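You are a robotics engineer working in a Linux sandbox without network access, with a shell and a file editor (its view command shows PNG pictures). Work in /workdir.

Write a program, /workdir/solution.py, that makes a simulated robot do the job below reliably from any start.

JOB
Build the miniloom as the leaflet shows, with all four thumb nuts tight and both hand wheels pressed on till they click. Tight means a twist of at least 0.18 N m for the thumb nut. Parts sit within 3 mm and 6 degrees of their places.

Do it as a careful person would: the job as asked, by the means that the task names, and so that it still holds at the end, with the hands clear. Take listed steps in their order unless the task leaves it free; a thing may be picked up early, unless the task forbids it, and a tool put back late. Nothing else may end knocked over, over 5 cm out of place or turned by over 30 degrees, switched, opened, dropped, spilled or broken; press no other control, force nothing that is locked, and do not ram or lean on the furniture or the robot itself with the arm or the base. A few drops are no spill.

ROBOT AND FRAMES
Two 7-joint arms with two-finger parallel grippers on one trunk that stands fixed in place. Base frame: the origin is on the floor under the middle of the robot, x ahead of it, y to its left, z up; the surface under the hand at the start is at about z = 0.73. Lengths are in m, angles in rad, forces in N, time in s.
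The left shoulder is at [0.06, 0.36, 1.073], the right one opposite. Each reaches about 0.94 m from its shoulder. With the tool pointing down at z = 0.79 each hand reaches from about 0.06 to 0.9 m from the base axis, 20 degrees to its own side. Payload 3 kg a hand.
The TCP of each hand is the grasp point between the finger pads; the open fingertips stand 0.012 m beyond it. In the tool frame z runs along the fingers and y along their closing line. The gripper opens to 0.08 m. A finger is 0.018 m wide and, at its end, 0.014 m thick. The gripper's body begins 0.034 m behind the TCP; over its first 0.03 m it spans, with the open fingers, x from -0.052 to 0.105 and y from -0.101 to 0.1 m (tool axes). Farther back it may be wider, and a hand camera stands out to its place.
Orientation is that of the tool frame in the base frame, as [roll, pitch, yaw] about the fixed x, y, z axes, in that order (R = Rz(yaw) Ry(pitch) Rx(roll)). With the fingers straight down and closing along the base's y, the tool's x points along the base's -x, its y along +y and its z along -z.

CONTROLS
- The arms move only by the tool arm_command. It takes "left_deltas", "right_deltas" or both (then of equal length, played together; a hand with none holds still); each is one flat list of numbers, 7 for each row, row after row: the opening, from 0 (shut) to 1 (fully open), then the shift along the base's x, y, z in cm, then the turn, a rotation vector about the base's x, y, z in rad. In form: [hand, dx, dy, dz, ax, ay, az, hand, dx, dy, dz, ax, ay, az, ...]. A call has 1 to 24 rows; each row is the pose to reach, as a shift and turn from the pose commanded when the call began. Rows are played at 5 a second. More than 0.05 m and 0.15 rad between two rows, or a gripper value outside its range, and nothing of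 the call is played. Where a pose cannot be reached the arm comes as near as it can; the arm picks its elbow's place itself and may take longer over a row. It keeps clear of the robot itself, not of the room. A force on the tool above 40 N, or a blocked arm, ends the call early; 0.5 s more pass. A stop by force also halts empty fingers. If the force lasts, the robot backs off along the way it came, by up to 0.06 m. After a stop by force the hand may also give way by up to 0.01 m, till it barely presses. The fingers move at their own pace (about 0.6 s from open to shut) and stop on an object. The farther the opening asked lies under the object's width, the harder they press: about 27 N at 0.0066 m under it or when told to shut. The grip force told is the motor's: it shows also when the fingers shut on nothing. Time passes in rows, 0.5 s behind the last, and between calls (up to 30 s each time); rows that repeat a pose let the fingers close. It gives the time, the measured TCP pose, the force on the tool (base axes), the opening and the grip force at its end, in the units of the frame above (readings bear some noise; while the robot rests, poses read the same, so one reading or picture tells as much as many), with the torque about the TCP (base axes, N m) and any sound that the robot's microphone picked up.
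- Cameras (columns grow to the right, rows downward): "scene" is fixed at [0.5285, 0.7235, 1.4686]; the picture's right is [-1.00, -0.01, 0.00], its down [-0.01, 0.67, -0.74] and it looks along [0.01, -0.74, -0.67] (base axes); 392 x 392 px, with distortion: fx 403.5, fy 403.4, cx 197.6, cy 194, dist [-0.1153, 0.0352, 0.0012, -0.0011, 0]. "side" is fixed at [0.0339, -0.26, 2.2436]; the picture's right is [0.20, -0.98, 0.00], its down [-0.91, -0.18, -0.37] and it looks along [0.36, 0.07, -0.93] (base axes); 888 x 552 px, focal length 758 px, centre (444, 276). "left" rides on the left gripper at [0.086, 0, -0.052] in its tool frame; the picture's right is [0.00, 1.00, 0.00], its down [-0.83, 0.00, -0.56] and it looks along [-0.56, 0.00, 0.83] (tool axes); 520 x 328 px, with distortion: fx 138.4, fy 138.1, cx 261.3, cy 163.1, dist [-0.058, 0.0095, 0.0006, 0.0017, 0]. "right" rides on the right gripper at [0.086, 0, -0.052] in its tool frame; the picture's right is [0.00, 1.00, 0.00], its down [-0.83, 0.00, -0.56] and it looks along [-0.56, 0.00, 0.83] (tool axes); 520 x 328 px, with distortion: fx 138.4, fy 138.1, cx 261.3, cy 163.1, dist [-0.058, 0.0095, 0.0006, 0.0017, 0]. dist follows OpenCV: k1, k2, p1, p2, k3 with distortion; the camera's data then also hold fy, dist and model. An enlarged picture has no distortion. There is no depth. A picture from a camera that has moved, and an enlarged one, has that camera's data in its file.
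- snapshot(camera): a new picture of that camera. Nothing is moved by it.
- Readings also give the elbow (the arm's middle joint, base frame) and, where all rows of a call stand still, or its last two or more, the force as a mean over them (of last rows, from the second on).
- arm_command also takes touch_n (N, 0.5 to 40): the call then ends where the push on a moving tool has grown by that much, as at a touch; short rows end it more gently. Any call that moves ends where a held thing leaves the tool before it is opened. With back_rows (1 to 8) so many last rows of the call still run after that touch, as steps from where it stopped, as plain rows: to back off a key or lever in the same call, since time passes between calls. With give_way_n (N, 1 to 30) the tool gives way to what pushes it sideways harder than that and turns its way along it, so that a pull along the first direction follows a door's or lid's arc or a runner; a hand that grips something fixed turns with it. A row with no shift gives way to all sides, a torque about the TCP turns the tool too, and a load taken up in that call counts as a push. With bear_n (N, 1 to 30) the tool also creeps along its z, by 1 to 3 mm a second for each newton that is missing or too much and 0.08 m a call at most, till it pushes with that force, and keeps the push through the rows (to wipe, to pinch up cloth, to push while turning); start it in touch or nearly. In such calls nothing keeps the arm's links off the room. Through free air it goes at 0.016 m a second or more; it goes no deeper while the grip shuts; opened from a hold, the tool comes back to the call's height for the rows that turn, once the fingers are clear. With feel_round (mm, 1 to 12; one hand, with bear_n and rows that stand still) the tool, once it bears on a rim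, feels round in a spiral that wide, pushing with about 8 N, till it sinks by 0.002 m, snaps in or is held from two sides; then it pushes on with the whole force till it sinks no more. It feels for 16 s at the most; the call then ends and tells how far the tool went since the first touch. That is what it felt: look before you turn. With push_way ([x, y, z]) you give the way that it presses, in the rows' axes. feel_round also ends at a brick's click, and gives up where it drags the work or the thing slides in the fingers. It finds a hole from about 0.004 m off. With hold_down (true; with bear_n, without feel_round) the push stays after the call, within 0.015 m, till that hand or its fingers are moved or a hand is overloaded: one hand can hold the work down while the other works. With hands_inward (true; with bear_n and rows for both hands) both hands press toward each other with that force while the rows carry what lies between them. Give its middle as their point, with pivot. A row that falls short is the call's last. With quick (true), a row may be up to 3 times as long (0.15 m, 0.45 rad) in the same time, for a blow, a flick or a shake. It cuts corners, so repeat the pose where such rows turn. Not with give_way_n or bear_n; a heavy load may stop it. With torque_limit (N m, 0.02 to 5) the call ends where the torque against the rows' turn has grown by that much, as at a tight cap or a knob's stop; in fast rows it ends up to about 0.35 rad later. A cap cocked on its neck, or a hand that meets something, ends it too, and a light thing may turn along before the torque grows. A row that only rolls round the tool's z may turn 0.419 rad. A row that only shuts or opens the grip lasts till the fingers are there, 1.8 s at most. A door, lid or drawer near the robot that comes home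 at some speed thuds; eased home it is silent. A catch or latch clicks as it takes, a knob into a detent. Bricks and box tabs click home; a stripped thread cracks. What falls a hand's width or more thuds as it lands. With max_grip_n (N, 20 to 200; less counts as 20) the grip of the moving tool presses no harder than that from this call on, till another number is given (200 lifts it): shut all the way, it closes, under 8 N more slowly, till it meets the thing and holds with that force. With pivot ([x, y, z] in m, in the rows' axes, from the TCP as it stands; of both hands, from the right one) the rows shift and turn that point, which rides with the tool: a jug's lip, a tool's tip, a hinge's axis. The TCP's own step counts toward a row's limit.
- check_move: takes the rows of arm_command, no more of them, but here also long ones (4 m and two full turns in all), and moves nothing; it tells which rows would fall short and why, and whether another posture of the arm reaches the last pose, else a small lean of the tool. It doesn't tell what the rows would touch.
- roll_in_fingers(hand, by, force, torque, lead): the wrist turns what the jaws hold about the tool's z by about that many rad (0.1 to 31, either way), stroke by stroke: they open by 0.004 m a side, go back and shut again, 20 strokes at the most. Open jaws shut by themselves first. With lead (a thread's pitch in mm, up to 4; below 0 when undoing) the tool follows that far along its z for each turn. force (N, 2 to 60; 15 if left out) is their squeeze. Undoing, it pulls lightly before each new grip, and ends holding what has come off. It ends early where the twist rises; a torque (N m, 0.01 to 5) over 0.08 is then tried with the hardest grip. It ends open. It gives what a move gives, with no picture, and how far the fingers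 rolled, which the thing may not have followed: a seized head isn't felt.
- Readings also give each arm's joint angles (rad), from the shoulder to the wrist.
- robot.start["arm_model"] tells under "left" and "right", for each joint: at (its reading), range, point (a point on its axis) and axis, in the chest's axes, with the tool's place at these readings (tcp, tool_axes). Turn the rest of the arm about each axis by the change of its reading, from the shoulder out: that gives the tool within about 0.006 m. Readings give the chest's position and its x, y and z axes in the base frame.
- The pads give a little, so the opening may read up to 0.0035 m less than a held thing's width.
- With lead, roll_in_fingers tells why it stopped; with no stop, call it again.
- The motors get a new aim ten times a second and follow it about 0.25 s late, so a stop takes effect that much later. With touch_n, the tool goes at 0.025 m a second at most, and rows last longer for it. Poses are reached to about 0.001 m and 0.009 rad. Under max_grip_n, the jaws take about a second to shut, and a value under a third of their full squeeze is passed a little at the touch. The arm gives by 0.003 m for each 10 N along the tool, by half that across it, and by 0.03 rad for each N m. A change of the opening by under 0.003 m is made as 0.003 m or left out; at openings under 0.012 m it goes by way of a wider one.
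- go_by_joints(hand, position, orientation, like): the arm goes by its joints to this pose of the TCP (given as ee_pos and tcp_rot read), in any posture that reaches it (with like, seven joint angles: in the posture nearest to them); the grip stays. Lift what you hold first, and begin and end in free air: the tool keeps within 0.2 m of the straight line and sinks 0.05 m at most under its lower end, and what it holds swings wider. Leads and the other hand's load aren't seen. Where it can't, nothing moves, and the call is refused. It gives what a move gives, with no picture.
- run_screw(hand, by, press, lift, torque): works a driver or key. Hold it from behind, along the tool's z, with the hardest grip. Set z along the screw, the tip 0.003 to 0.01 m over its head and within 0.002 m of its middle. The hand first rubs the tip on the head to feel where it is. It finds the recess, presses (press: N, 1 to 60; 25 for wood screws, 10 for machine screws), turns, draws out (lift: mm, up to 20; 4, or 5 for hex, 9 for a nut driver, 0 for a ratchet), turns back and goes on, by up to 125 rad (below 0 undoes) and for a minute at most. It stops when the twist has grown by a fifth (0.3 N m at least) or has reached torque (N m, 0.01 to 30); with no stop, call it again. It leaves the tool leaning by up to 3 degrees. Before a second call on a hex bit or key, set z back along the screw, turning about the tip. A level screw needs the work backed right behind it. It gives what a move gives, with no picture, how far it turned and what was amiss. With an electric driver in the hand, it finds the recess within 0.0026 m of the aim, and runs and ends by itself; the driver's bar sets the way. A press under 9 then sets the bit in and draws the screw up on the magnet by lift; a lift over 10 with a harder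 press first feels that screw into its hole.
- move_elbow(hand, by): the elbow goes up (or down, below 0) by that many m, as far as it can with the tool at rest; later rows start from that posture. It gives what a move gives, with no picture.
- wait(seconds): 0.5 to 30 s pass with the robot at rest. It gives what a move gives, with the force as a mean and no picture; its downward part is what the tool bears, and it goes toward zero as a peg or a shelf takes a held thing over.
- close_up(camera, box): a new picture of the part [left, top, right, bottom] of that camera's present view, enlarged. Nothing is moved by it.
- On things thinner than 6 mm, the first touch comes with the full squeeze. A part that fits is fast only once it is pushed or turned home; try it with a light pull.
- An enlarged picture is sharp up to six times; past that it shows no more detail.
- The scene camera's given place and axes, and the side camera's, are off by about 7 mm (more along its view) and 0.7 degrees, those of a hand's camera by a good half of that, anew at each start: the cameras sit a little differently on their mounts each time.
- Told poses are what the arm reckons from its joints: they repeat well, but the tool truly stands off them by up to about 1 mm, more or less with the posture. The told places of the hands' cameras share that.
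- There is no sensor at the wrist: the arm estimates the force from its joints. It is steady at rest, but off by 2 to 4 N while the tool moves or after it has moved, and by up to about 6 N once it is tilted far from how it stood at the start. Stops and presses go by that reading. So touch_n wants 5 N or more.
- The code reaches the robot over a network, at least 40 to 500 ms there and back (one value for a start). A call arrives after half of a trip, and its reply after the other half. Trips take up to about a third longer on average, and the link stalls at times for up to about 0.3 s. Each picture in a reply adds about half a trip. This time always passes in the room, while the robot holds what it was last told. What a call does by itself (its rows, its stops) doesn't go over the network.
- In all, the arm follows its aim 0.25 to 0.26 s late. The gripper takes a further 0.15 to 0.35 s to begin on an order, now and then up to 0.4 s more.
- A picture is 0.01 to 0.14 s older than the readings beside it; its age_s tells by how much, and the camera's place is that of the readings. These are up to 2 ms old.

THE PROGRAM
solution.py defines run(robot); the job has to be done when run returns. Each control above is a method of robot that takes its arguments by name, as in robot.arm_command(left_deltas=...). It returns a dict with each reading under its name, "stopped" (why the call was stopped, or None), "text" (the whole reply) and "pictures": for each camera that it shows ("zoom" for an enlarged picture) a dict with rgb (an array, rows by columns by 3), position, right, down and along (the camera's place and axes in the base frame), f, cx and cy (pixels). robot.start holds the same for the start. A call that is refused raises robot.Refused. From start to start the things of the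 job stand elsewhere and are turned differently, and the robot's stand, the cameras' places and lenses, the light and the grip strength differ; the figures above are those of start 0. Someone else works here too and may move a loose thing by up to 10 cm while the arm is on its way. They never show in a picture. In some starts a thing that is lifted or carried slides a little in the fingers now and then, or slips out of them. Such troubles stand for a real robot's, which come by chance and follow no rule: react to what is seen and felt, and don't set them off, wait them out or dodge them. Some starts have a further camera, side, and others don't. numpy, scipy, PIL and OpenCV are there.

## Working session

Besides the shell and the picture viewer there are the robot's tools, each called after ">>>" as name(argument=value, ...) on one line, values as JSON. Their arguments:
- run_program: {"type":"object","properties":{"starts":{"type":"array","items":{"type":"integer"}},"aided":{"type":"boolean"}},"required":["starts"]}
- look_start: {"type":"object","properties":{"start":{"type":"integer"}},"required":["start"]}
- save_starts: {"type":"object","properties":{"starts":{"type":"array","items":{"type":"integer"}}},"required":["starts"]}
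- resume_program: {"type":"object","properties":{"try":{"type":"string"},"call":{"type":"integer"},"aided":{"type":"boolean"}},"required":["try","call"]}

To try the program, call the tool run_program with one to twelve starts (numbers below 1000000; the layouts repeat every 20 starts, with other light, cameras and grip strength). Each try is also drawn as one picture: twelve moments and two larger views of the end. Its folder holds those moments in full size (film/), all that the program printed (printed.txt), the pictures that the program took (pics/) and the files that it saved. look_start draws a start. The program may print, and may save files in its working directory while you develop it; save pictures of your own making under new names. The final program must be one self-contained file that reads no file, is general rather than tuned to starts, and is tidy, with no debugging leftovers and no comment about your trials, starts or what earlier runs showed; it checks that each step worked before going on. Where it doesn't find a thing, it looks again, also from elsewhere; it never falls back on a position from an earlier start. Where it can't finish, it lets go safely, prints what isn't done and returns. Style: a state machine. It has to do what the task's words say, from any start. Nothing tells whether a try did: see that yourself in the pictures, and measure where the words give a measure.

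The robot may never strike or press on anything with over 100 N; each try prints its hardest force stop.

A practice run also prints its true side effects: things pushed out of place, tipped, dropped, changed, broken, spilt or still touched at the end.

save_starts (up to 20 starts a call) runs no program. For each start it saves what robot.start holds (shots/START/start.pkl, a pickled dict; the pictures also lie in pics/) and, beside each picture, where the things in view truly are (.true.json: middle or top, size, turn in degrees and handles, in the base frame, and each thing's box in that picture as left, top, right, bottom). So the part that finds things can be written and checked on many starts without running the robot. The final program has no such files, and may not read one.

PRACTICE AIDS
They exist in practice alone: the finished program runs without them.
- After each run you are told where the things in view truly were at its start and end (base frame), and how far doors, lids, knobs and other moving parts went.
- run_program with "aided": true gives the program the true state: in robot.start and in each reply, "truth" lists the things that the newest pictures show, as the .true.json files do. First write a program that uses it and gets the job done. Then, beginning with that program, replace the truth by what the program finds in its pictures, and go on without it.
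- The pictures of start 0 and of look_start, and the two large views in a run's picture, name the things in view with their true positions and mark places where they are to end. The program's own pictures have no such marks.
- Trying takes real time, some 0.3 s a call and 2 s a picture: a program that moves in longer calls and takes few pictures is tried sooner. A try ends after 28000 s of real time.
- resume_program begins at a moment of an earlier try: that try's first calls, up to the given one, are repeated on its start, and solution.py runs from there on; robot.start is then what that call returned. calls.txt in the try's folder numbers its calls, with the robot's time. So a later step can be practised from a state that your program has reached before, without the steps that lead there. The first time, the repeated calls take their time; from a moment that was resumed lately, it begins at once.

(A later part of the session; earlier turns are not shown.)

```bash
cd /workdir && cat src/f_plan.py; cat lg.sh x_dev.py
```

```text
# ---------------------------------------------------------------- choosing the next move

# For the long parts (mm): width, level of the fingertips, places along the part for the fingers, and
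# where along the tool's x the part's middle is best held, so that the camera looks down on its end.
LONG_GRIPS = {
    'frame': (16, 44, (20, 34, 48, 82), 20),
    'stretcher': (12, -17, (0, 20, 40, 55, 70, 85), -20),
    'beam': (26, -10, (10, 25, 40, 50, 60, 70), -10),
    'keeper': (16, -3.3, (15, 30, 45, 60, 75, 90, 105, 118), -30),
    'rail': (24, -4, (12, 28, 44, 60, 74, 86, 98), -12),
    'heddle': (8, -16, (5, 25, 45, 65), -25),
}
# Ways to pinch a part that has fallen over: closing direction, width, depth of the fingertips, and places (mm).
PINCHES = {
    'frame': [(Z, 66, 6.5, [(s * x, 0, 33) for s in BOTH for x in (20, 43)])],
    'stretcher': [(way, width, 4.5, [(s * x, 0, z) for s in BOTH for x in (30, 50, 70)])
                  for way, width, z in ((Z, 30, -15), (Y, 12, -8))],
    'keeper': [(Z, 10, 6, [(s * x, 0, 0) for s in BOTH for x in (30, 55, 80, 115)])],
    'rail': [(Z, 12, 6, [(s * x, 0, 0) for s in BOTH for x in (30, 52, 74)])],
    'nut': [(turn(Z * np.radians(yaw)) @ X, 26, 2.5, [(0, 0, 2)]) for yaw in range(0, 180, 15)],
    'wheel': [(Z, 42, 4, [(0, 0, 0)])],
    'block': [(way, width, 6, [(0, 0, z) for z in (8, 16)]) for way, width in ((X, 36), (Y, 16))],
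    'heddle': [(Z, 18, 2.7, [(s * 94, 0, -9) for s in BOTH])],
}
MEETING = np.array([0.45, 0, 1.08])
FINGER_ROOM, PALM_ROOM, AMPLE_ROOM = 1 * MM, 4 * MM, 6 * MM
EASY, FEASIBLE = 5.0, 99.0


class Grasp:
    """A way to hold a part: `tool` is the tool's pose in the part's frame. In a rough grasp the part may roll."""

    def __init__(self, rotation, tips, width, cost, up=Z, rough=False):
        self.tool = pose((np.array(tips) + 9 * abs(rotation[:, 0] @ up) * up) * MM, rotation) @ at(0, 0, -12)
        self.width, self.cost, self.rough = width, cost, rough


def tool_turned(yaw, pitch):
    return turn(Z * np.radians(yaw)) @ turn(Y * np.radians(pitch)) @ DOWN


@functools.lru_cache(maxsize=None)
def grasps(kind):
    """The ways to hold a kind of part, the best first."""
    found = []
    if kind in LONG_GRIPS:
        width, level, places, best = LONG_GRIPS[kind]
        for place, side, yaw, pitch in itertools.product(places, BOTH, (0, 180), (0, 12, -12, 25, -25, 40, -40)):
            middle = side * place * (1 if yaw == 0 else -1)
            cost = abs(middle - best) / 50 + max(place - 55, 0) / 30 + abs(pitch) / 20
            found.append(Grasp(tool_turned(yaw, pitch), (side * place, 0, level), width, cost))
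    elif kind == 'nut':
        for yaw, pitch in itertools.product(range(0, 360, 15), (0, 15, -15, 30, -30)):
            found.append(Grasp(tool_turned(yaw, pitch), (0, 0, -3.5), 26, abs(pitch) / 20))
    elif kind == 'block':
        for yaw, level, pitch in itertools.product(range(0, 360, 90), (26, 38), (0, 15, -15, 30, -30, 45, -45)):
            cost = abs(pitch) / 20 + (yaw % 180) / 180 + (level - 26) / 15
            found.append(Grasp(tool_turned(yaw, pitch), (0, 0, level), 36 if yaw % 180 else 16, cost))
    else:
        for roll, lean, yaw in itertools.product(range(-30, 31, 10), (30, 37, 44, 52, 60), (180, 0)):
            rotation = turn(X * np.radians(roll)) @ turn(Y * np.radians(lean)) @ tool_turned(yaw, 0)
            found.append(Grasp(rotation, (0, 0, 0), 42, abs(roll) / 30 + (lean - 30) / 30 + (yaw == 0) * 2))
            found[-1].tool[:3, 3] = np.array([9, 0, 3.5]) * MM
    return clear_of_hand(kind, found)


@functools.lru_cache(maxsize=None)
def pinches(kind):
    """The ways to take a part from the side or from below, in order to hand it over."""
    found = []
    for closing, width, depth, places in PINCHES.get(kind, ()):
        for place, side, lean, sense in itertools.product(places, range(4), (0, 18, -18, 36, -36), BOTH):
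            up = turn(closing * side * np.pi / 2) @ (Y if closing[2] else Z)
            along = turn(closing * np.radians(lean)) @ -up
            rotation = np.c_[np.cross(sense * closing, along), sense * closing, along]
            found.append(Grasp(rotation, place - depth * up, width, EASY + abs(lean) / 20 + abs(place[0]) / 50, up))
    return clear_of_hand(kind, found)


def headings(kind, frame):
    """Level frames with their x along a part as it lies; level jaws can close along their y."""
    axes = frame[:3, {'nut': [2], 'block': [2, 0, 1]}.get(kind, [0])].T
    any_way = kind in ('nut', 'wheel') and abs(axes[0, 2]) > 0.99
    yaws = np.radians(range(0, 180, 20)) if any_way else np.arctan2(axes[:, 1], axes[:, 0])
    return [pose(frame[:3, 3], turn(Z * yaw)) for yaw in yaws]


def rough_grasps(kind, frame, heading):
    """The ways to take a part with level jaws, however it lies."""
    found, floor = [], (TABLE_Z - frame[2, 3]) / MM + 1
    x, y, z = carry(inverse(heading) @ frame, SHAPES[kind].skin).T / MM
    for place in np.linspace(x.min() + 6, x.max() - 6, 17) if kind in LONG_GRIPS else [x.mean()]:
        across, up = y[np.abs(x - place) < 9], z[np.abs(x - place) < 9]
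        contact = min(up[np.abs(across - side) < 0.5].max() for side in (across.min(), across.max()))
        for doubt, level in enumerate(np.unique(np.maximum([contact - 8, contact - 4, up.max() - 9], floor))):
            held = across[up > level]
            if not len(held) or not np.ptp(across) - 4 < np.ptp(held) < 70:
                continue
            for yaw, pitch in itertools.product((0, 180), range(-48, 49, 12)):
                cost = 3 + doubt + abs(place - x.mean()) / 40 + abs(pitch) / 30
                tips = place, (held.min() + held.max()) / 2, level
                found.append(Grasp(tool_turned(yaw, pitch), tips, round(np.ptp(held)), cost, rough=True))
                found[-1].tool = inverse(frame) @ heading @ found[-1].tool
    return clear_of_hand(kind, found)


def clear_of_hand(kind, found):
    def clear(grasp):
        points = carry(inverse(grasp.tool), SHAPES[kind].skin)
        return PALM.distance(points).min() > 3 * MM and fingers(grasp.width + 5).distance(points).min() > 0

    return sorted(filter(clear, found), key=lambda grasp: grasp.cost)


@functools.lru_cache(maxsize=None)
def can_share(first, second):
    """Whether two hands can hold a part at once with these grasps, and each can draw back."""
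    for back, (own, other) in itertools.product((0, 15, 35, 60), ((first, second), (second, first))):
        points = carry(at(0, 0, back) @ inverse(own.tool) @ other.tool, np.vstack([PALM.skin, fingers(other.width).skin]))
        if PALM.distance(points).min() < PALM_ROOM or fingers(own.width + 12).distance(points).min() < 2 * MM:
            return False
    return True


def meeting(holds):
    """The part's pose in the air at which the hands best reach it with their grasps, or None."""
    left, right = holds['left'].tool, holds['right'].tool
    across = Rotation.align_vectors([Y], [unit(carry(left, -FLANGE * Z) - carry(right, -FLANGE * Z))])[0].as_matrix()
    rated = []
    for spin in np.radians(range(0, 360, 15)):
        frame = pose(MEETING, turn(Y * spin) @ across) @ pose(-(left[:3, 3] + right[:3, 3]) / 2)
        tools = {hand: frame @ grasp.tool for hand, grasp in holds.items()}
        margin = min(reach_margin(hand, tool @ at(0, 0, back)) for hand, tool in tools.items() for back in (0, -130))
        if margin > 0.01 and all(tool[2, 2] < 0.2 and tool[0, 2] > -0.4 for tool in tools.values()):
            rated.append((min(margin, 0.06) - 0.01 * sum(tool[2, 2] for tool in tools.values()), frame))
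    return max(rated, key=lambda pair: pair[0], default=(0, None))[1]


def likenesses(kind):
    """The turns of a part that leave it as good as before."""
    if kind == 'wheel':
        return [pose(rotation=turn(X * np.radians(roll))) for roll in range(-30, 31, 10)]
    return [at(0, 0, 0, yaw) for yaw in range(0, 360, {'beam': 360, 'nut': 45}.get(kind, 180))]


def on_peg(kind, frame):
    return kind == 'wheel' and abs(frame[1, 0]) > 0.9 and frame[2, 3] > TABLE_Z + 0.026


def way_out(kind, frame):
    """The direction in which a part leaves its seat or rest."""
    return frame[:3, 0] if on_peg(kind, frame) else Z


def way_in(tool):
    """The most nearly upward direction in which the fingers slide along what is between them."""
    return unit(Z - tool[2, 1] * tool[:3, 1])


class Site:
    """A place where a part lies or may go, among other bodies. It rates the grasps there."""

    def __init__(self, kind, frame, bodies, part=None, seat=None):
        self.kind, self.frame, self.bodies, self.part, self.seat = kind, frame, bodies, part, seat
        self.known = {}

    def crowd(self):
        skins = [body.skin for body in self.bodies]
        points, owners = np.vstack(skins), np.repeat(np.arange(len(skins)), [len(skin) for skin in skins])
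        near = length(points - self.frame[:3, 3]) < 0.25 + 0.6 * (points[:, 2] - TABLE_Z)
        near &= points[:, 2] > self.frame[2, 3] - 0.04
        return points[near], owners[near]

    def gaps(self, grasp):
        """For each body: how much room to spare it leaves the hand on its way in."""
        if grasp not in self.known:
            points, owners = self.crowd
            tool, gaps = self.frame @ grasp.tool, np.full(len(self.bodies), AMPLE_ROOM)
            out = 0.02 * way_out(self.kind, self.frame)
            for shift in (0 * out, out, out + 0.025 * way_in(tool)):
                x, y, z = local = tool[:3, :3].T @ (points - tool[:3, 3] - shift).T
                close = (np.abs(y) < 0.113) & (x > -0.073) & (x < 0.12) & (z < 0.02)
                for shape, room, chosen in ((PALM, PALM_ROOM, close & (z < -0.023)),
                                            (fingers(grasp.width + 5), FINGER_ROOM, close & (np.abs(x) < 0.017))):
                    if chosen.any():
                        np.minimum.at(gaps, owners[chosen], shape.distance(local[:, chosen].T) - room)
                if gaps.min() < 0:
                    break
            self.known[grasp] = gaps
        return self.known[grasp]

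    def strain(self, hand, grasp):
        """What the grasp costs here apart from the neighbours; infinite where it can't be made."""
        tool = self.frame @ grasp.tool
        margin = reach_margin(hand, tool)
        tilted = self.seat is not None and (abs(tool[2, 1]) > 0.05 or self.kind == 'nut' and abs(tool[2, 0]) > 0.05)
        bracing = self.seat is not None and self.kind == 'wheel' and hand == 'left'
        if margin < 0 or tilted or bracing or carry(tool, PALM.corners)[:, 2].min() < TABLE_Z + 2 * PALM_ROOM \
                or carry(tool, fingers(grasp.width + 5).corners)[:, 2].min() < TABLE_Z + 0.5 * MM:
            return np.inf
        bent = np.clip(1 - wrist_margin(hand, tool) / 0.1, 0, 1.5)
        return max(1 - margin / 0.03, bent) + 0.5 * length(tool[:3, 3] - SHOULDERS[hand])

    def cost(self, hand, grasp):
        strain = self.strain(hand, grasp)
        gap = self.gaps(grasp).min() if strain < np.inf else -1
        return strain + 1 - gap / AMPLE_ROOM if gap >= 0 else np.inf

    def takes(self, holds, limit):
        return any(grasp.cost + self.cost(hand, grasp) < limit for grasp in holds if grasp.cost < limit for hand in SIDES)

    def usable(self, limit):
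        return self.takes(grasps(self.kind) + pinches(self.kind), limit)

    def has(self, part):
        """Whether the part is all but here already."""
        return part.upright and length(part.centre - self.frame[:3, 3]) < 0.01

    def opening(self, grasp):
        return (grasp.width + 5) * MM + max(self.gaps(grasp).min(), 0)


class Transfer:
    """One pick and place. With a `sequel`, the place is in the air, where the other hand takes over."""

    def __init__(self, hand, grasp, source, target, cost, sequel=None):
        self.hand, self.grasp, self.source, self.target, self.cost = hand, grasp, source, target, cost
        self.part, self.kind, self.sequel = source.part, source.kind, sequel


class Planner:
    """Chooses the next transfer: a part to its seat, or something that must be moved first."""

    def __init__(self, bench):
        self.bench, self.barred = bench, []

    def bar(self, hand, tool):
        """Notes a tool pose that has not worked out."""
        self.barred.append((hand, tool))

    def is_barred(self, hand, tool):
        return any(hand == other and length(step_between(bad, tool) / ([0.008] * 3 + [0.1] * 3)) < 1
                   for other, bad in self.barred)

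    def source(self, part, bodies=None):
        return Site(part.kind, part.frame, self.bench.bodies(part) if bodies is None else bodies, part)

    def sources(self, part, frame=None):
        """The part where it lies, or at that pose. A wheel that lies flat may be taken as if turned any way round."""
        frame, others = part.frame if frame is None else frame, self.bench.bodies(part)
        rolls = range(0, 360, 20) if part.kind == 'wheel' and not Body('wheel', frame).upright else (0,)
        return [Site(part.kind, frame @ pose(rotation=turn(X * np.radians(roll))), others, part) for roll in rolls]

    def seats(self, kind, seats=None):
        bench = self.bench
        bodies = bench.when_due(kind) + [part for part in bench.loose if part.kind != kind == bench.next_kind()]
        return [Site(kind, bench.plate.frame @ seat @ twist, bodies, seat=seat @ twist)
                for seat in seats or bench.free_seats(kind) for twist in likenesses(kind)]

    def cheapest(self, sites, hand, grasp):
        rated = [(site.cost(hand, grasp), site) for site in sites if not self.is_barred(hand, site.frame @ grasp.tool)]
        return min(rated, key=lambda pair: pair[0], default=(np.inf, None))

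    def best(self, sources, targets, limit, holds=None):
        """The cheapest transfer by one hand, under the limit, from any of the sources to any of the targets."""
        chosen = None
        for grasp, hand in itertools.product(holds or grasps(sources[0].kind), SIDES):
            cost, ends = grasp.cost, []
            for sites in (sources, targets):
                extra, site = self.cheapest(sites if cost < limit else (), hand, grasp)
                cost, ends = cost + extra, ends + [site]
            if cost < limit:
                chosen, limit = Transfer(hand, grasp, *ends, cost), cost
        return chosen

    def by_both_hands(self, sources, targets):
        """A transfer in which one hand takes the part as it lies and the other puts it in its place."""
        def options(sites, holds):
            rated = [(*self.cheapest(sites, hand, grasp), hand, grasp) for grasp in holds for hand in SIDES]
            return [(cost + grasp.cost, site, hand, grasp) for cost, site, hand, grasp in rated if cost < np.inf]

        kind = sources[0].kind
        picks = options(sources, grasps(kind) + pinches(kind))
        pairs = sorted(itertools.product(picks, options(targets, grasps(kind)) if picks else ()),
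< truncated lines 288-342 >
...s_out(self, part):
        """Transfers that take a part anyhow and lay it down in the open, as flat as it can."""
        source, kind = self.source(part), part.kind
        for heading in headings(kind, part.frame):
            holds = [grasp for grasp in rough_grasps(kind, part.frame, heading) if source.takes([grasp], FEASIBLE)]
            lies = [pose(rotation=turn(Y * tilt)) @ inverse(heading) @ part.frame for tilt in np.arange(-1, 1, 0.02)]
            lie = min(lies, key=lambda tilted: ((part.shape.skin.mean(0) - part.shape.corners) @ tilted[2, :3]).max())
            for frames in self.free_ground(part, lie)[:80] if holds else ():
                sites = [Site(kind, frame, source.bodies) for frame in frames]
                plain = rough_grasps(kind, frames[0], headings(kind, frames[0])[0])[:6]
                transfer = sites[0].takes(plain, FEASIBLE) and self.best([source], sites, FEASIBLE, holds)
                if transfer:
                    yield transfer

    def fish_out(self, part):
        """One of those transfers; if it can be, to a spot from which the part can go on to its seat."""
        seats, first = self.seats(part.kind), None
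        for transfer in itertools.islice(self.ways_out(part), 60):
            sources, first = self.sources(part, laid_flat(part.kind, transfer.target.frame)), first or transfer
            if self.best(sources, seats, FEASIBLE) or self.by_both_hands(sources, seats):
                return transfer
        return first

    def set_aside(self, part, limit, suits=lambda body: True):
        """A transfer to a free place that suits, from which the part can later go to its seat.
        Failing that, one to a place from which the other hand can take it there."""
        source, kind = self.source(part), part.kind
        if not source.usable(limit):
            return None
        present, seats = self.bench.bodies(part), self.seats(kind)
        later = self.bench.when_due(kind) + [other for other in self.bench.loose if other is not part
                                             and list(SEATS).index(other.kind) >= list(SEATS).index(kind)]
        good, relays = [], []
        for frames in self.spots(part):
            sites = [Site(kind, frame, present) for frame in frames]
            final = [site for site in sites if not self.bench.over_plate(site.frame[:3, 3])
                     and suits(Body(kind, site.frame)) and self.best([Site(kind, site.frame, later)], seats, EASY - 1)]
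            transfer = self.best([source], final, limit)
            if transfer:
                return transfer
            good, relays = good + final, relays + [sites]
            if len(good) > 8 and not part.upright:
                return self.by_both_hands([source], good)
        for sites in relays if good else ():
            transfer = self.best([source], sites, limit)
            if transfer and self.best([transfer.target], good[:12], EASY - 1):
                return transfer
        return None

    def make_room(self, sources, targets, limit, depth=1):
        """A transfer that takes a neighbour out of the way of a grasp at one of the sources."""
        def holds(site):
            rough = [] if site.part.upright else rough_grasps(site.kind, site.frame, headings(site.kind, site.frame)[0])
            return [(site, grasp, hand) for grasp in grasps(site.kind) + pinches(site.kind) + rough for hand in SIDES]

        groups = {}
        for source, grasp, hand in itertools.chain(*map(holds, sources)):
            cost = grasp.cost + source.strain(hand, grasp)
            if cost < limit - 1 and not self.is_barred(hand, source.frame @ grasp.tool):
                blockers = tuple(body for body, gap in zip(source.bodies, source.gaps(grasp)) if gap < 0)
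                if blockers and all(body in self.bench.loose for body in blockers) and (
                        not targets or any(cost + target.cost(hand, grasp) < limit - 1 for target in targets)):
                    groups.setdefault((source, blockers), []).append(grasp)
        ordered = sorted(groups, key=lambda key: len(key[1]))[:5]
        for source, blockers in ordered:
            def suits(body):
                site = Site(source.kind, source.frame, [body])
                return any(site.gaps(grasp)[0] >= AMPLE_ROOM / 2 for grasp in groups[source, blockers])

            for blocker in blockers:
                transfer = self.set_aside(blocker, limit, suits)
                if transfer:
                    return transfer
        for blocker in dict.fromkeys(body for _, blockers in ordered for body in blockers) if depth else ():
            transfer = self.make_room([self.source(blocker)], (), limit, depth - 1)
            if transfer:
                return transfer
        return None

    def shut_in(self):
        """The loose parts that lie on the plate, or that the growing loom would put out of the hands' reach."""
        bench = self.bench
        return [part for part in bench.loose if part.kind not in ('frame', 'wheel', 'heddle', bench.next_kind())
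                and (bench.over_plate(part.centre) or not self.source(part, bench.when_due(part.kind)).usable(EASY - 1))]

    def opening_move(self, sources, shut_in):
        """The frame and seat that leave the most of those parts in reach for the moment."""
        choices = []
        for source, seat in itertools.product(sources, self.bench.free_seats('frame')):
            transfer = self.best([source], self.seats('frame', [seat]), FEASIBLE)
            if transfer:
                after = [Body('frame', transfer.target.frame)]
                freed = sum(self.source(part, self.bench.bodies(part, source.part) + after).usable(EASY)
                            for part in shut_in)
                choices.append((transfer.cost - 10 * freed, transfer))
        return min(choices, key=lambda choice: choice[0], default=(0, None))[1]

    def proposals(self, kind):
        """Transfers, or None where there is no such transfer, the most wanted first. Fallen parts go first;
        a block can't go in before the heddle is out of the loom."""
        for part in self.bench.loose:
            if (kind, part.kind) == ('block', 'heddle') and self.bench.over_plate(part.centre):
                rests = [Site('heddle', frame, self.bench.bodies(part)) for frame in sum(self.free_rests(part), [])]
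                yield self.best([self.source(part)], rests, FEASIBLE) or self.fish_out(part)
                return
        due, seats = [part for part in self.bench.loose if part.kind == kind], self.seats(kind)
        for part in due:
            if not part.upright or self.bench.over_plate(part.centre):
                yield self.best(self.sources(part), [seat for seat in seats if seat.has(part)] or seats, FEASIBLE)
                yield self.by_both_hands(self.sources(part), seats)
                yield self.fish_out(part)
        sources, shut_in = [source for part in due for source in self.sources(part)], self.shut_in()
        for part in shut_in:
            yield self.set_aside(part, FEASIBLE if self.bench.fitted or not part.upright else EASY)
            yield None if part.upright or self.source(part).usable(FEASIBLE) else self.fish_out(part)
        if kind == 'frame' and shut_in:
            yield self.opening_move(sources, shut_in)
        for limit in (EASY, FEASIBLE):
            yield self.best(sources, seats, limit)
            for part in due:
                yield self.set_aside(part, limit)
            yield self.make_room(sources, seats, limit)
            yield self.by_both_hands(sources, seats) if limit == FEASIBLE else None
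            yield self.make_room(sources, (), limit)
        yield from (self.fish_out(part) for part in due
                    if kind not in ('frame', 'heddle') and not on_peg(kind, part.frame))

    def next_transfer(self, kind):
        return next(filter(None, self.proposals(kind)), None)
#!/bin/bash
# lg.sh RUN [from] [to]: condensed log
cd /workdir/runs/$1* ; awk -v a=${2:-0} -v b=${3:-9999} '/^[0-9]/{c=$1} c>=a&&c<=b' log.txt | grep -vE '^[0-9]+ t[0-9]+ r[0-9]+ (plan|grasp|lift|carry|inspect|check|sight|align) ' | sed -E 's/-?0\.0([],])/0\1/g; s/\.0([],])/\1/g; s/, / /g; s/the force on the tool changed by as much.*/touch/' | cut -c1-${W:-170}


# ======== dev hooks
import pickle,time,zlib,base64
DEV={'calls':0,'n':0,'t':time.time(),'reply':{}}
def r1(x,n=1): return np.round(np.asarray(x,float),n).tolist()
class Spy:
    def __init__(s,r): s._r=r; s.start=r.start; s.Refused=r.Refused
    def __getattr__(s,n):
        def f(**k):
            DEV['calls']+=1; r=getattr(s._r,n)(**k)
            if n in('close_up','snapshot'): DEV['meta']={a:b for a,b in list(r['pictures'].values())[-1].items() if a!='rgb'}; DEV['meta']['truth']=r.get('truth')
            if 'time_s' in r: DEV['reply']=r
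            if r.get('stopped'): log('   stop:',r['stopped'][:110])
            if 'feel_round' in k: log('   feel:',' | '.join(l for l in r['text'].split('\n') if not l.startswith(('left','right_','time_s','chest','right joints')))[:400])
            if r.get('stopped') and DEV['B'].held is not None: log('      at',r1((np.array(r[DEV['B'].arm.hand+'_ee_pos'])-DEV['B'].goal()[:3,3])*1e3))
            if 'out of reach' in r['text']: log('   reach:',[l for l in r['text'].split('\n') if 'out of reach' in l][0][:250])
            if n=='check_move' and 'fall short' in r['text']: log('   check:',r['text'][:260])
            for l in r['text'].split('\n'):
                if any(w in l for w in ('sound','click','thud','crack','hear')): log('   heard:',l[:200])
            return r
        return f
LOG=open('log.txt','w')
def log(*a): print(*a,file=LOG,flush=True)
def draw(name,views,bodies,others=()):
    ims=[]
    for v in views:
        s=min(780/v.rgb.shape[1],492/v.rgb.shape[0]); im=cv2.resize(v.rgb[...,::-1].astype(np.uint8),None,fx=s,fy=s,interpolation=cv2.INTER_CUBIC)
        bl=v.blockers; v.blockers=bl[:2]; bs=bl[2:]+bodies
        for i,(sh,T) in enumerate(bs):
            e=Edges(v,sh,T,[b for k,b in enumerate(bs) if k!=i]+list(others))
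            for p,o in zip(v.project(carry(T,sh.points[e.index]))[0],e.outline): cv2.circle(im,tuple(int(x) for x in ((p+.5)*s-.5)*16),14,((255,0,255) if i==0 else (255,0,0)) if o else (255,255,0),-1,cv2.LINE_AA,4)
        v.blockers=bl; c=np.zeros((492,780,3),np.uint8); c[:im.shape[0],:im.shape[1]]=im[:492,:780]; ims.append(c)
    cv2.imwrite(f"o{DEV['calls']:03d}_{name}.jpg",np.hstack(ims))
_locate,_fit_held,_fit_loom,_step=Scene.locate,fit_held,fit_loom,Builder.step
def locate(S,kind,frame,spread):
    x=_locate(S,kind,frame,spread)
    if DEV['state'] in('inspect','check'):
        log('   locate',kind,r1([x.sure,x.fit.quality,x.support],2),r1(step_between(frame,x.frame)*1e3)); draw(kind,S.views[:2],[(SHAPES[kind],x.frame)],S.known)
    return x
Scene.locate=locate; _bo=Scene.best_of
def bo(S,kind,frames,upright):
    x=_bo(S,kind,frames,upright)
    if x and x.sure>.4 and DEV['B'].job:
        log('   cand',kind,upright,r1([x.sure,x.fit.quality,x.support],2),r1(x.frame[:3,3]*1e3,0),r1(x.frame[2,:3],2))
        if x.sure>LIKELY: draw('found_'+kind,S.nearest(x.frame[:3,3])[:2],[(SHAPES[kind],x.frame)],S.known)
    return x
Scene.best_of=bo
def fit_held(part,held,tool,views,others):
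    F=_fit_held(part,held,tool,views,others); log('   held',r1([F.quality,F.weakest],2),F.count,r1(step_between(held,F.frame)*1e3)); return F
def fit_loom(bench,views,spread,plate):
    F=_fit_loom(bench,views,spread,plate); log('   loom',r1([F.quality,F.weakest],2),F.count,r1(step_between(bench.origin,F.frame)*1e3))
    draw('loom',views[-2:],[(bench.plate.shape,F.frame)]+[(p.shape,F.frame@p.seat) for p in bench.fitted]); return F
class Pk(pickle.Pickler):
    def persistent_id(s,o):
        if isinstance(o,Spy): return ('robot',)
        if isinstance(o,type) and globals().get(o.__name__) is o and o.__name__!='Rotation': return ('class',o.__name__)
        if isinstance(o,Shape) and o in SHAPES.values(): return ('shape',next(k for k,v in SHAPES.items() if v is o))
        if isinstance(o,np.ndarray) and o.size>20000: return ('zeros',o.shape)
def unpk(f,robot):
    class U(pickle.Unpickler):
        def persistent_load(s,p): return robot if p[0]=='robot' else globals()[p[1]] if p[0]=='class' else SHAPES[p[1]] if p[0]=='shape' else np.zeros(p[1],np.float32)
    return U(f).load()
def dstep(B,state):
    n=state.__name__; DEV['B']=B; DEV['state']=n; j=B.job; x=''
    if j:
        for st in (j.source,j.target,(j.sequel or j).target): st.__dict__.pop('crowd',None)
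    with open(f"s{DEV['calls']:03d}.pkl",'wb') as f: Pk(f).dump((B,n))
    if n=='approach':
        g=j.grasp.tool; x=f"== {j.hand} {j.kind} mid {inverse(g)[0,3]*1e3:.0f} pitch {np.degrees(np.arcsin(g[2,0])):.0f} cost {j.cost:.1f} from {r1((j.part.centre-B.bench.origin[:3,3])*1e3,0)} to {r1((j.target.frame[:3,3]-B.bench.origin[:3,3])*1e3,0)} {'HANDOVER' if j.sequel else 'ASIDE' if j.target.seat is None else ''}"
    elif B.held is not None and n not in('lift','carry','recover','withdraw'): x=f"short {B.shortfall():.1f} err {r1(step_between(B.goal(B.shortfall()),B.arm.pose)*1e3)} F {r1(B.arm.force)} w {B.arm.width*1e3:.1f}"
    if n in('screw','regrip','release') and j.kind=='nut': x+=f" h {B.height:.1f} proofs {B.proofs} roll {B.arm.roll:.1f} gf {DEV['reply'][B.arm.hand+'_gripper_force']}"
    if n in('inspect','insert','thread','recover') and hasattr(B.arm,'joints'): x+=f" q {r1(B.arm.joints)}"
    log(f"{DEV['calls']} t{DEV['reply'].get('time_s',0):.0f} r{time.time()-DEV['t']:.0f} {n}",x)
    if STOP(B,n): return None
    def guarded():
        try: return state()
        except MISRECKONINGS:
            import traceback; log('   CRASH',traceback.format_exc()); print('CRASH'); raise
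    guarded.__name__=n
    out=_step(B,state if n=='finish' else guarded)
    if n in('survey','search'): log('   MISSING',[k for k in SEATS if B.bench.unfound(k)],len(B.leads))
    return out
Builder.step=dstep
_look=Arm.look
def look(a,*p,**k):
    v=_look(a,*p,**k)
    with open('looks.pkl','ab') as f: pickle.dump((DEV['calls'],DEV['meta'],a.mount,a.pose,a.width),f)
    return v
Arm.look=look
def STOP(B,n): return False
RESUME=None
def EXP(B,n): return getattr(B,n)
def run(robot):
    robot=Spy(robot)
    if RESUME is None: return Builder(robot).run()
    import io
    B,n=unpk(io.BytesIO(zlib.decompress(base64.b64decode(RESUME[1]))),robot); DEV['calls']=RESUME[0]; DEV['B']=B
    state=EXP(B,n)
    while state: state=B.step(state)
def st(B,tag='',a=None):
    r=DEV['reply']; a=a or B.arm; print(tag,f"t{r['time_s']:.0f} r{time.time()-DEV['t']:.0f} short {B.shortfall():.1f} err {r1(step_between(B.goal(B.shortfall()),B.arm.pose)*1e3)} F {r1(a.force)} T {r[a.hand+'_wrist_torque']} w {a.width*1e3:.1f}")
def txt(): t=DEV['reply']['text']; print('  >>',' | '.join(l for l in t.split('\n') if not l.startswith(('left_','right_','time_s','chest','Waits')))[:700])
```

```bash
cd /workdir && sed -n 328,398p src/h_build.py; grep -n "other arm\|^[0-9]* t.* approach\|recover" runs/050_start463/log.txt | sed -n 1,200p | cut -c1-200 | awk 'NR>14 && NR<60'; cat runs/050_start463/printed.txt | sort | uniq -c | sort -rn | head
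```

```text
                return self.survey
        else:
            self.leads, self.guesses, self.sweeps, self.searches = [], [], 0, 0
        for part, seat, twist in itertools.product(bench.loose, bench.free_seats(kind), likenesses(kind)):
            if part.kind == kind not in FASTENED and part.upright and part.off(bench.plate.frame @ seat @ twist) < 2:
                bench.seat(part, seat @ twist)
                return self.plan
        for part in bench.loose:
            if part.kind == kind == 'beam' and part not in self.examined:
                self.examined.append(part)
                return self.examine_beam
        self.views, self.setbacks = [], 0
        self.job = self.planner.next_transfer(kind) if any(part.kind == kind for part in bench.loose) else None
        if self.job is None and self.mishaps < MOST_MISHAPS:
            for part in [part for part in bench.loose if part.kind == kind]:
                self.lose(part)
            self.planner.barred, self.mishaps = [], self.mishaps + 5
            return self.plan
        return self.approach if self.job else self.finish

    def approach(self):
        """Goes over the part if the arm can follow the whole transfer; if not from here, perhaps from nearer by."""
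        job = self.job
        arm = self.take_arm(job.hand)
        pick, place = (site.frame @ job.grasp.tool for site in (job.source, job.target))
        nearer = pose((0.45, 0.6 * pick[1, 3], TABLE_Z + 0.24), pick[:3, :3])
        for last in (False, True):
            there = self.route(arm, arm.pose, shifted(pick, 0.07 * way_in(pick)))
            onward = self.route(arm, pick, place, inverse(job.grasp.tool))
            reached = there and arm.can_follow(there + [pick])
            if reached and onward and arm.can_follow(there + onward):
                job.part.frame, arm.opening = job.source.frame, min(job.source.opening(job.grasp), FULL_OPENING)
                self.taken_at = pick
                self.follow(arm, there, 0.045)
                return self.inspect
            way = None if last else self.route(arm, arm.pose, nearer)
            if way and arm.can_follow(way):
                self.follow(arm, way, 0.045)
        self.planner.bar(job.hand, place if reached else pick)
        return self.plan

    def inspect(self):
        """Finds the part anew from right over it, and sees whether its neighbours are still in their places."""
        job, arm, part = self.job, self.arm, self.job.part
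        views = [arm.look(WIDE)] + ([] if job.kind in LONG_GRIPS else [arm.look(arm.window(part.corners))])
        bare = self.scene(views[:1], *self.bench.loose)
        gone = [other for other in self.bench.loose if other is not part and bare.support(other.kind, other.frame) < -0.5
                and all(length(other.centre - place) > 0.01 for place in self.doubted)]
        self.doubted += [other.centre for other in gone]
        scene = self.scene(views, part)
        sighting = scene.locate(part.kind, part.frame, 5)
        if sighting.fit.count > 15 and sighting.sure < 0.45:
            gone.append(part)
        for other in gone:
            self.lose(other)
        found = sighting.frame if sighting.fit.count > 15 else part.frame
        spins = part.kind == 'nut' or part.kind == 'wheel' and not part.upright
        turned = scene.right_way_round(part.kind, sighting).frame if spins and not gone else found
        if turned[2, :3] @ found[2, :3] < -0.9 and np.abs(found[2, :3]).max() > 0.99:
            part.frame = turned
            return self.plan
        part.frame = pose(found[:3, 3], part.frame[:3, :3]) if spins else found
        job.source = self.planner.source(part)
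        return self.plan if gone or job.source.gaps(job.grasp).min() < -1 * MM else self.grasp

    def grasp(self):
        job, arm = self.job, self.arm
        tool = job.part.frame @ job.grasp.tool
        up = way_in(tool)
        arm.move(shifted(tool, 0.06 * up), shifted(tool, 0.025 * up), stride=0.005, touch_n=TOUCH) \
            or arm.move(shifted(tool, 0.021 * up), tool, stride=0.005, touch_n=TOUCH)
350:490 t1010 r1468 approach == right nut mid 0 pitch 0 cost 1.7 from [-74.0, -540.0, -14.0] to [-109.0, 90.0, 94.0] 
360:500 t1028 r1481 recover  q [-0.1, 0.3, -0.0, 2.8, 1.2, 0.0, -2.7]
368:513 t1051 r1495 approach == right nut mid 0 pitch 0 cost 1.7 from [-74.0, -539.0, -14.0] to [-109.0, 90.0, 94.0] 
381:524 t1072 r1508 recover  q [-0.2, -0.4, 0.2, 3.0, 0.1, 0.5, -2.0]
389:538 t1098 r1524 approach == left nut mid 0 pitch 0 cost 1.8 from [-116.0, -442.0, -14.0] to [106.0, 91.0, 94.0] 
390:   check: left hand would fall short: row 3 (row 3: the arm would meet the other arm; short by 0.046 m and 0.07 rad; another posture of the arm reaches the last pose)
392:   check: left hand would fall short: row 4 (row 4: the arm would meet the other arm; short by 0.038 m and 0.0 rad; another posture of the arm reaches the last pose)
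394:546 t1115 r1533 approach == left nut mid 0 pitch 0 cost 2.0 from [-116.0, -442.0, -14.0] to [106.0, 91.0, 94.0] 
395:   check: left hand would fall short: row 4 (row 4: the arm would meet the other arm; short by 0.038 m and 0.0 rad; another posture of the arm reaches the last pose)
396:   check: left hand would fall short: row 4 (row 4: the arm would meet the other arm; short by 0.038 m and 0.0 rad; another posture of the arm reaches the last pose)
398:552 t1118 r1536 approach == left nut mid 0 pitch 0 cost 2.0 from [-116.0, -442.0, -14.0] to [106.0, 91.0, 94.0] 
399:   check: left hand would fall short: row 4 (row 4: the arm would meet the other arm; short by 0.038 m and 0.0 rad; another posture of the arm reaches the last pose)
400:   check: left hand would fall short: row 4 (row 4: the arm would meet the other arm; short by 0.038 m and 0.0 rad; another posture of the arm reaches the last pose)
402:558 t1122 r1539 approach == left nut mid 0 pitch 0 cost 2.0 from [-116.0, -442.0, -14.0] to [106.0, 91.0, 94.0] 
403:   check: left hand would fall short: row 4 (row 4: the arm would meet the other arm; short by 0.038 m and 0.0 rad; another posture of the arm reaches the last pose)
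404:   check: left hand would fall short: row 4 (row 4: the arm would meet the other arm; short by 0.038 m and 0.0 rad; another posture of the arm reaches the last pose)
406:564 t1125 r1541 approach == left nut mid 0 pitch 0 cost 2.0 from [-116.0, -442.0, -14.0] to [106.0, 91.0, 94.0] 
407:   check: left hand would fall short: row 4 (row 4: the arm would meet the other arm; short by 0.038 m and 0.0 rad; another posture of the arm reaches the last pose)
408:   check: left hand would fall short: row 4 (row 4: the arm would meet the other arm; short by 0.038 m and 0.0 rad; another posture of the arm reaches the last pose)
410:570 t1128 r1544 approach == left nut mid 0 pitch 0 cost 2.0 from [-116.0, -442.0, -14.0] to [106.0, 91.0, 94.0] 
411:   check: left hand would fall short: row 4 (row 4: the arm would meet the other arm; short by 0.038 m and 0.0 rad; another posture of the arm reaches the last pose)
412:   check: left hand would fall short: row 4 (row 4: the arm would meet the other arm; short by 0.037 m and 0.0 rad; another posture of the arm reaches the last pose)
414:576 t1132 r1546 approach == left nut mid 0 pitch 0 cost 2.5 from [-116.0, -442.0, -14.0] to [-109.0, 90.0, 94.0] 
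415:   check: left hand would fall short: row 4, 5, 6 (row 4: the arm would meet the other arm; short by 0.037 m and 0.0 rad; another posture of the arm reaches the last pose)
416:   check: left hand would fall short: row 4, 5, 6 (row 4: the arm would meet the other arm; short by 0.038 m and 0.0 rad; another posture of the arm reaches the last pose)
418:582 t1135 r1549 approach == left nut mid 0 pitch 0 cost 2.7 from [-116.0, -442.0, -14.0] to [-109.0, 90.0, 94.0] 
419:   check: left hand would fall short: row 4, 6, 7 (row 4: the arm would meet the other arm; short by 0.038 m and 0.0 rad; another posture of the arm reaches the last pose)
420:   check: left hand would fall short: row 4, 6, 7 (row 4: the arm would meet the other arm; short by 0.038 m and 0.0 rad; another posture of the arm reaches the last pose)
422:588 t1138 r1552 approach == left nut mid 0 pitch 0 cost 2.7 from [-116.0, -442.0, -14.0] to [-109.0, 90.0, 94.0] 
423:   check: left hand would fall short: row 4 (row 4: the arm would meet the other arm; short by 0.038 m and 0.0 rad; another posture of the arm reaches the last pose)
424:   check: left hand would fall short: row 4 (row 4: the arm would meet the other arm; short by 0.037 m and 0.0 rad; another posture of the arm reaches the last pose)
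426:594 t1141 r1554 approach == left nut mid 0 pitch 0 cost 2.7 from [-116.0, -442.0, -14.0] to [-109.0, 90.0, 94.0] 
427:   check: left hand would fall short: row 4, 5, 6 (row 4: the arm would meet the other arm; short by 0.037 m and 0.0 rad; another posture of the arm reaches the last pose)
428:   check: left hand would fall short: row 4, 5, 6 (row 4: the arm would meet the other arm; short by 0.038 m and 0.0 rad; another posture of the arm reaches the last pose)
430:600 t1144 r1557 approach == left nut mid 0 pitch 0 cost 2.7 from [-116.0, -442.0, -14.0] to [-109.0, 90.0, 94.0] 
431:   check: left hand would fall short: row 4, 5, 6 (row 4: the arm would meet the other arm; short by 0.038 m and 0.0 rad; another posture of the arm reaches the last pose)
432:   check: left hand would fall short: row 4, 5 (row 4: the arm would meet the other arm; short by 0.038 m and 0.0 rad; another posture of the arm reaches the last pose)
434:606 t1148 r1560 approach == left nut mid 0 pitch 0 cost 2.7 from [-116.0, -442.0, -14.0] to [-109.0, 90.0, 94.0] 
435:   check: left hand would fall short: row 4, 6 (row 4: the arm would meet the other arm; short by 0.038 m and 0.0 rad; another posture of the arm reaches the last pose)
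436:   check: left hand would fall short: row 4, 6 (row 4: the arm would meet the other arm; short by 0.038 m and 0.0 rad; another posture of the arm reaches the last pose)
438:612 t1151 r1562 approach == left nut mid 0 pitch 0 cost 2.7 from [-116.0, -442.0, -14.0] to [-109.0, 90.0, 94.0] 
439:   check: left hand would fall short: row 4, 6, 7 (row 4: the arm would meet the other arm; short by 0.038 m and 0.0 rad; another posture of the arm reaches the last pose)
440:   check: left hand would fall short: row 4, 6, 7 (row 4: the arm would meet the other arm; short by 0.038 m and 0.0 rad; another posture of the arm reaches the last pose)
442:618 t1154 r1568 approach == left nut mid 0 pitch 0 cost 1.3 from [-116.0, -442.0, -14.0] to [-32.0, -272.0, -14.0] ASIDE
450:626 t1166 r1577 approach == left nut mid 0 pitch -0 cost 7.3 from [-116.0, -444.0, -14.0] to [45.0, -64.0, 330.0] HANDOVER
      2 approach: the arm fell short
      1 sight: stopped in row 4 (left hand): the held thing left the tool; the commanded pose is now the measured one
      1 sight: stopped in row 11 (right hand): the held thing left the tool; the commanded pose is now the measured one
      1 lift: stopped in row 5 (right hand): the held thing left the tool; the commanded pose is now the measured one
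      1 grasp: the hand touched something over the nut
      1 The miniloom is built.
```

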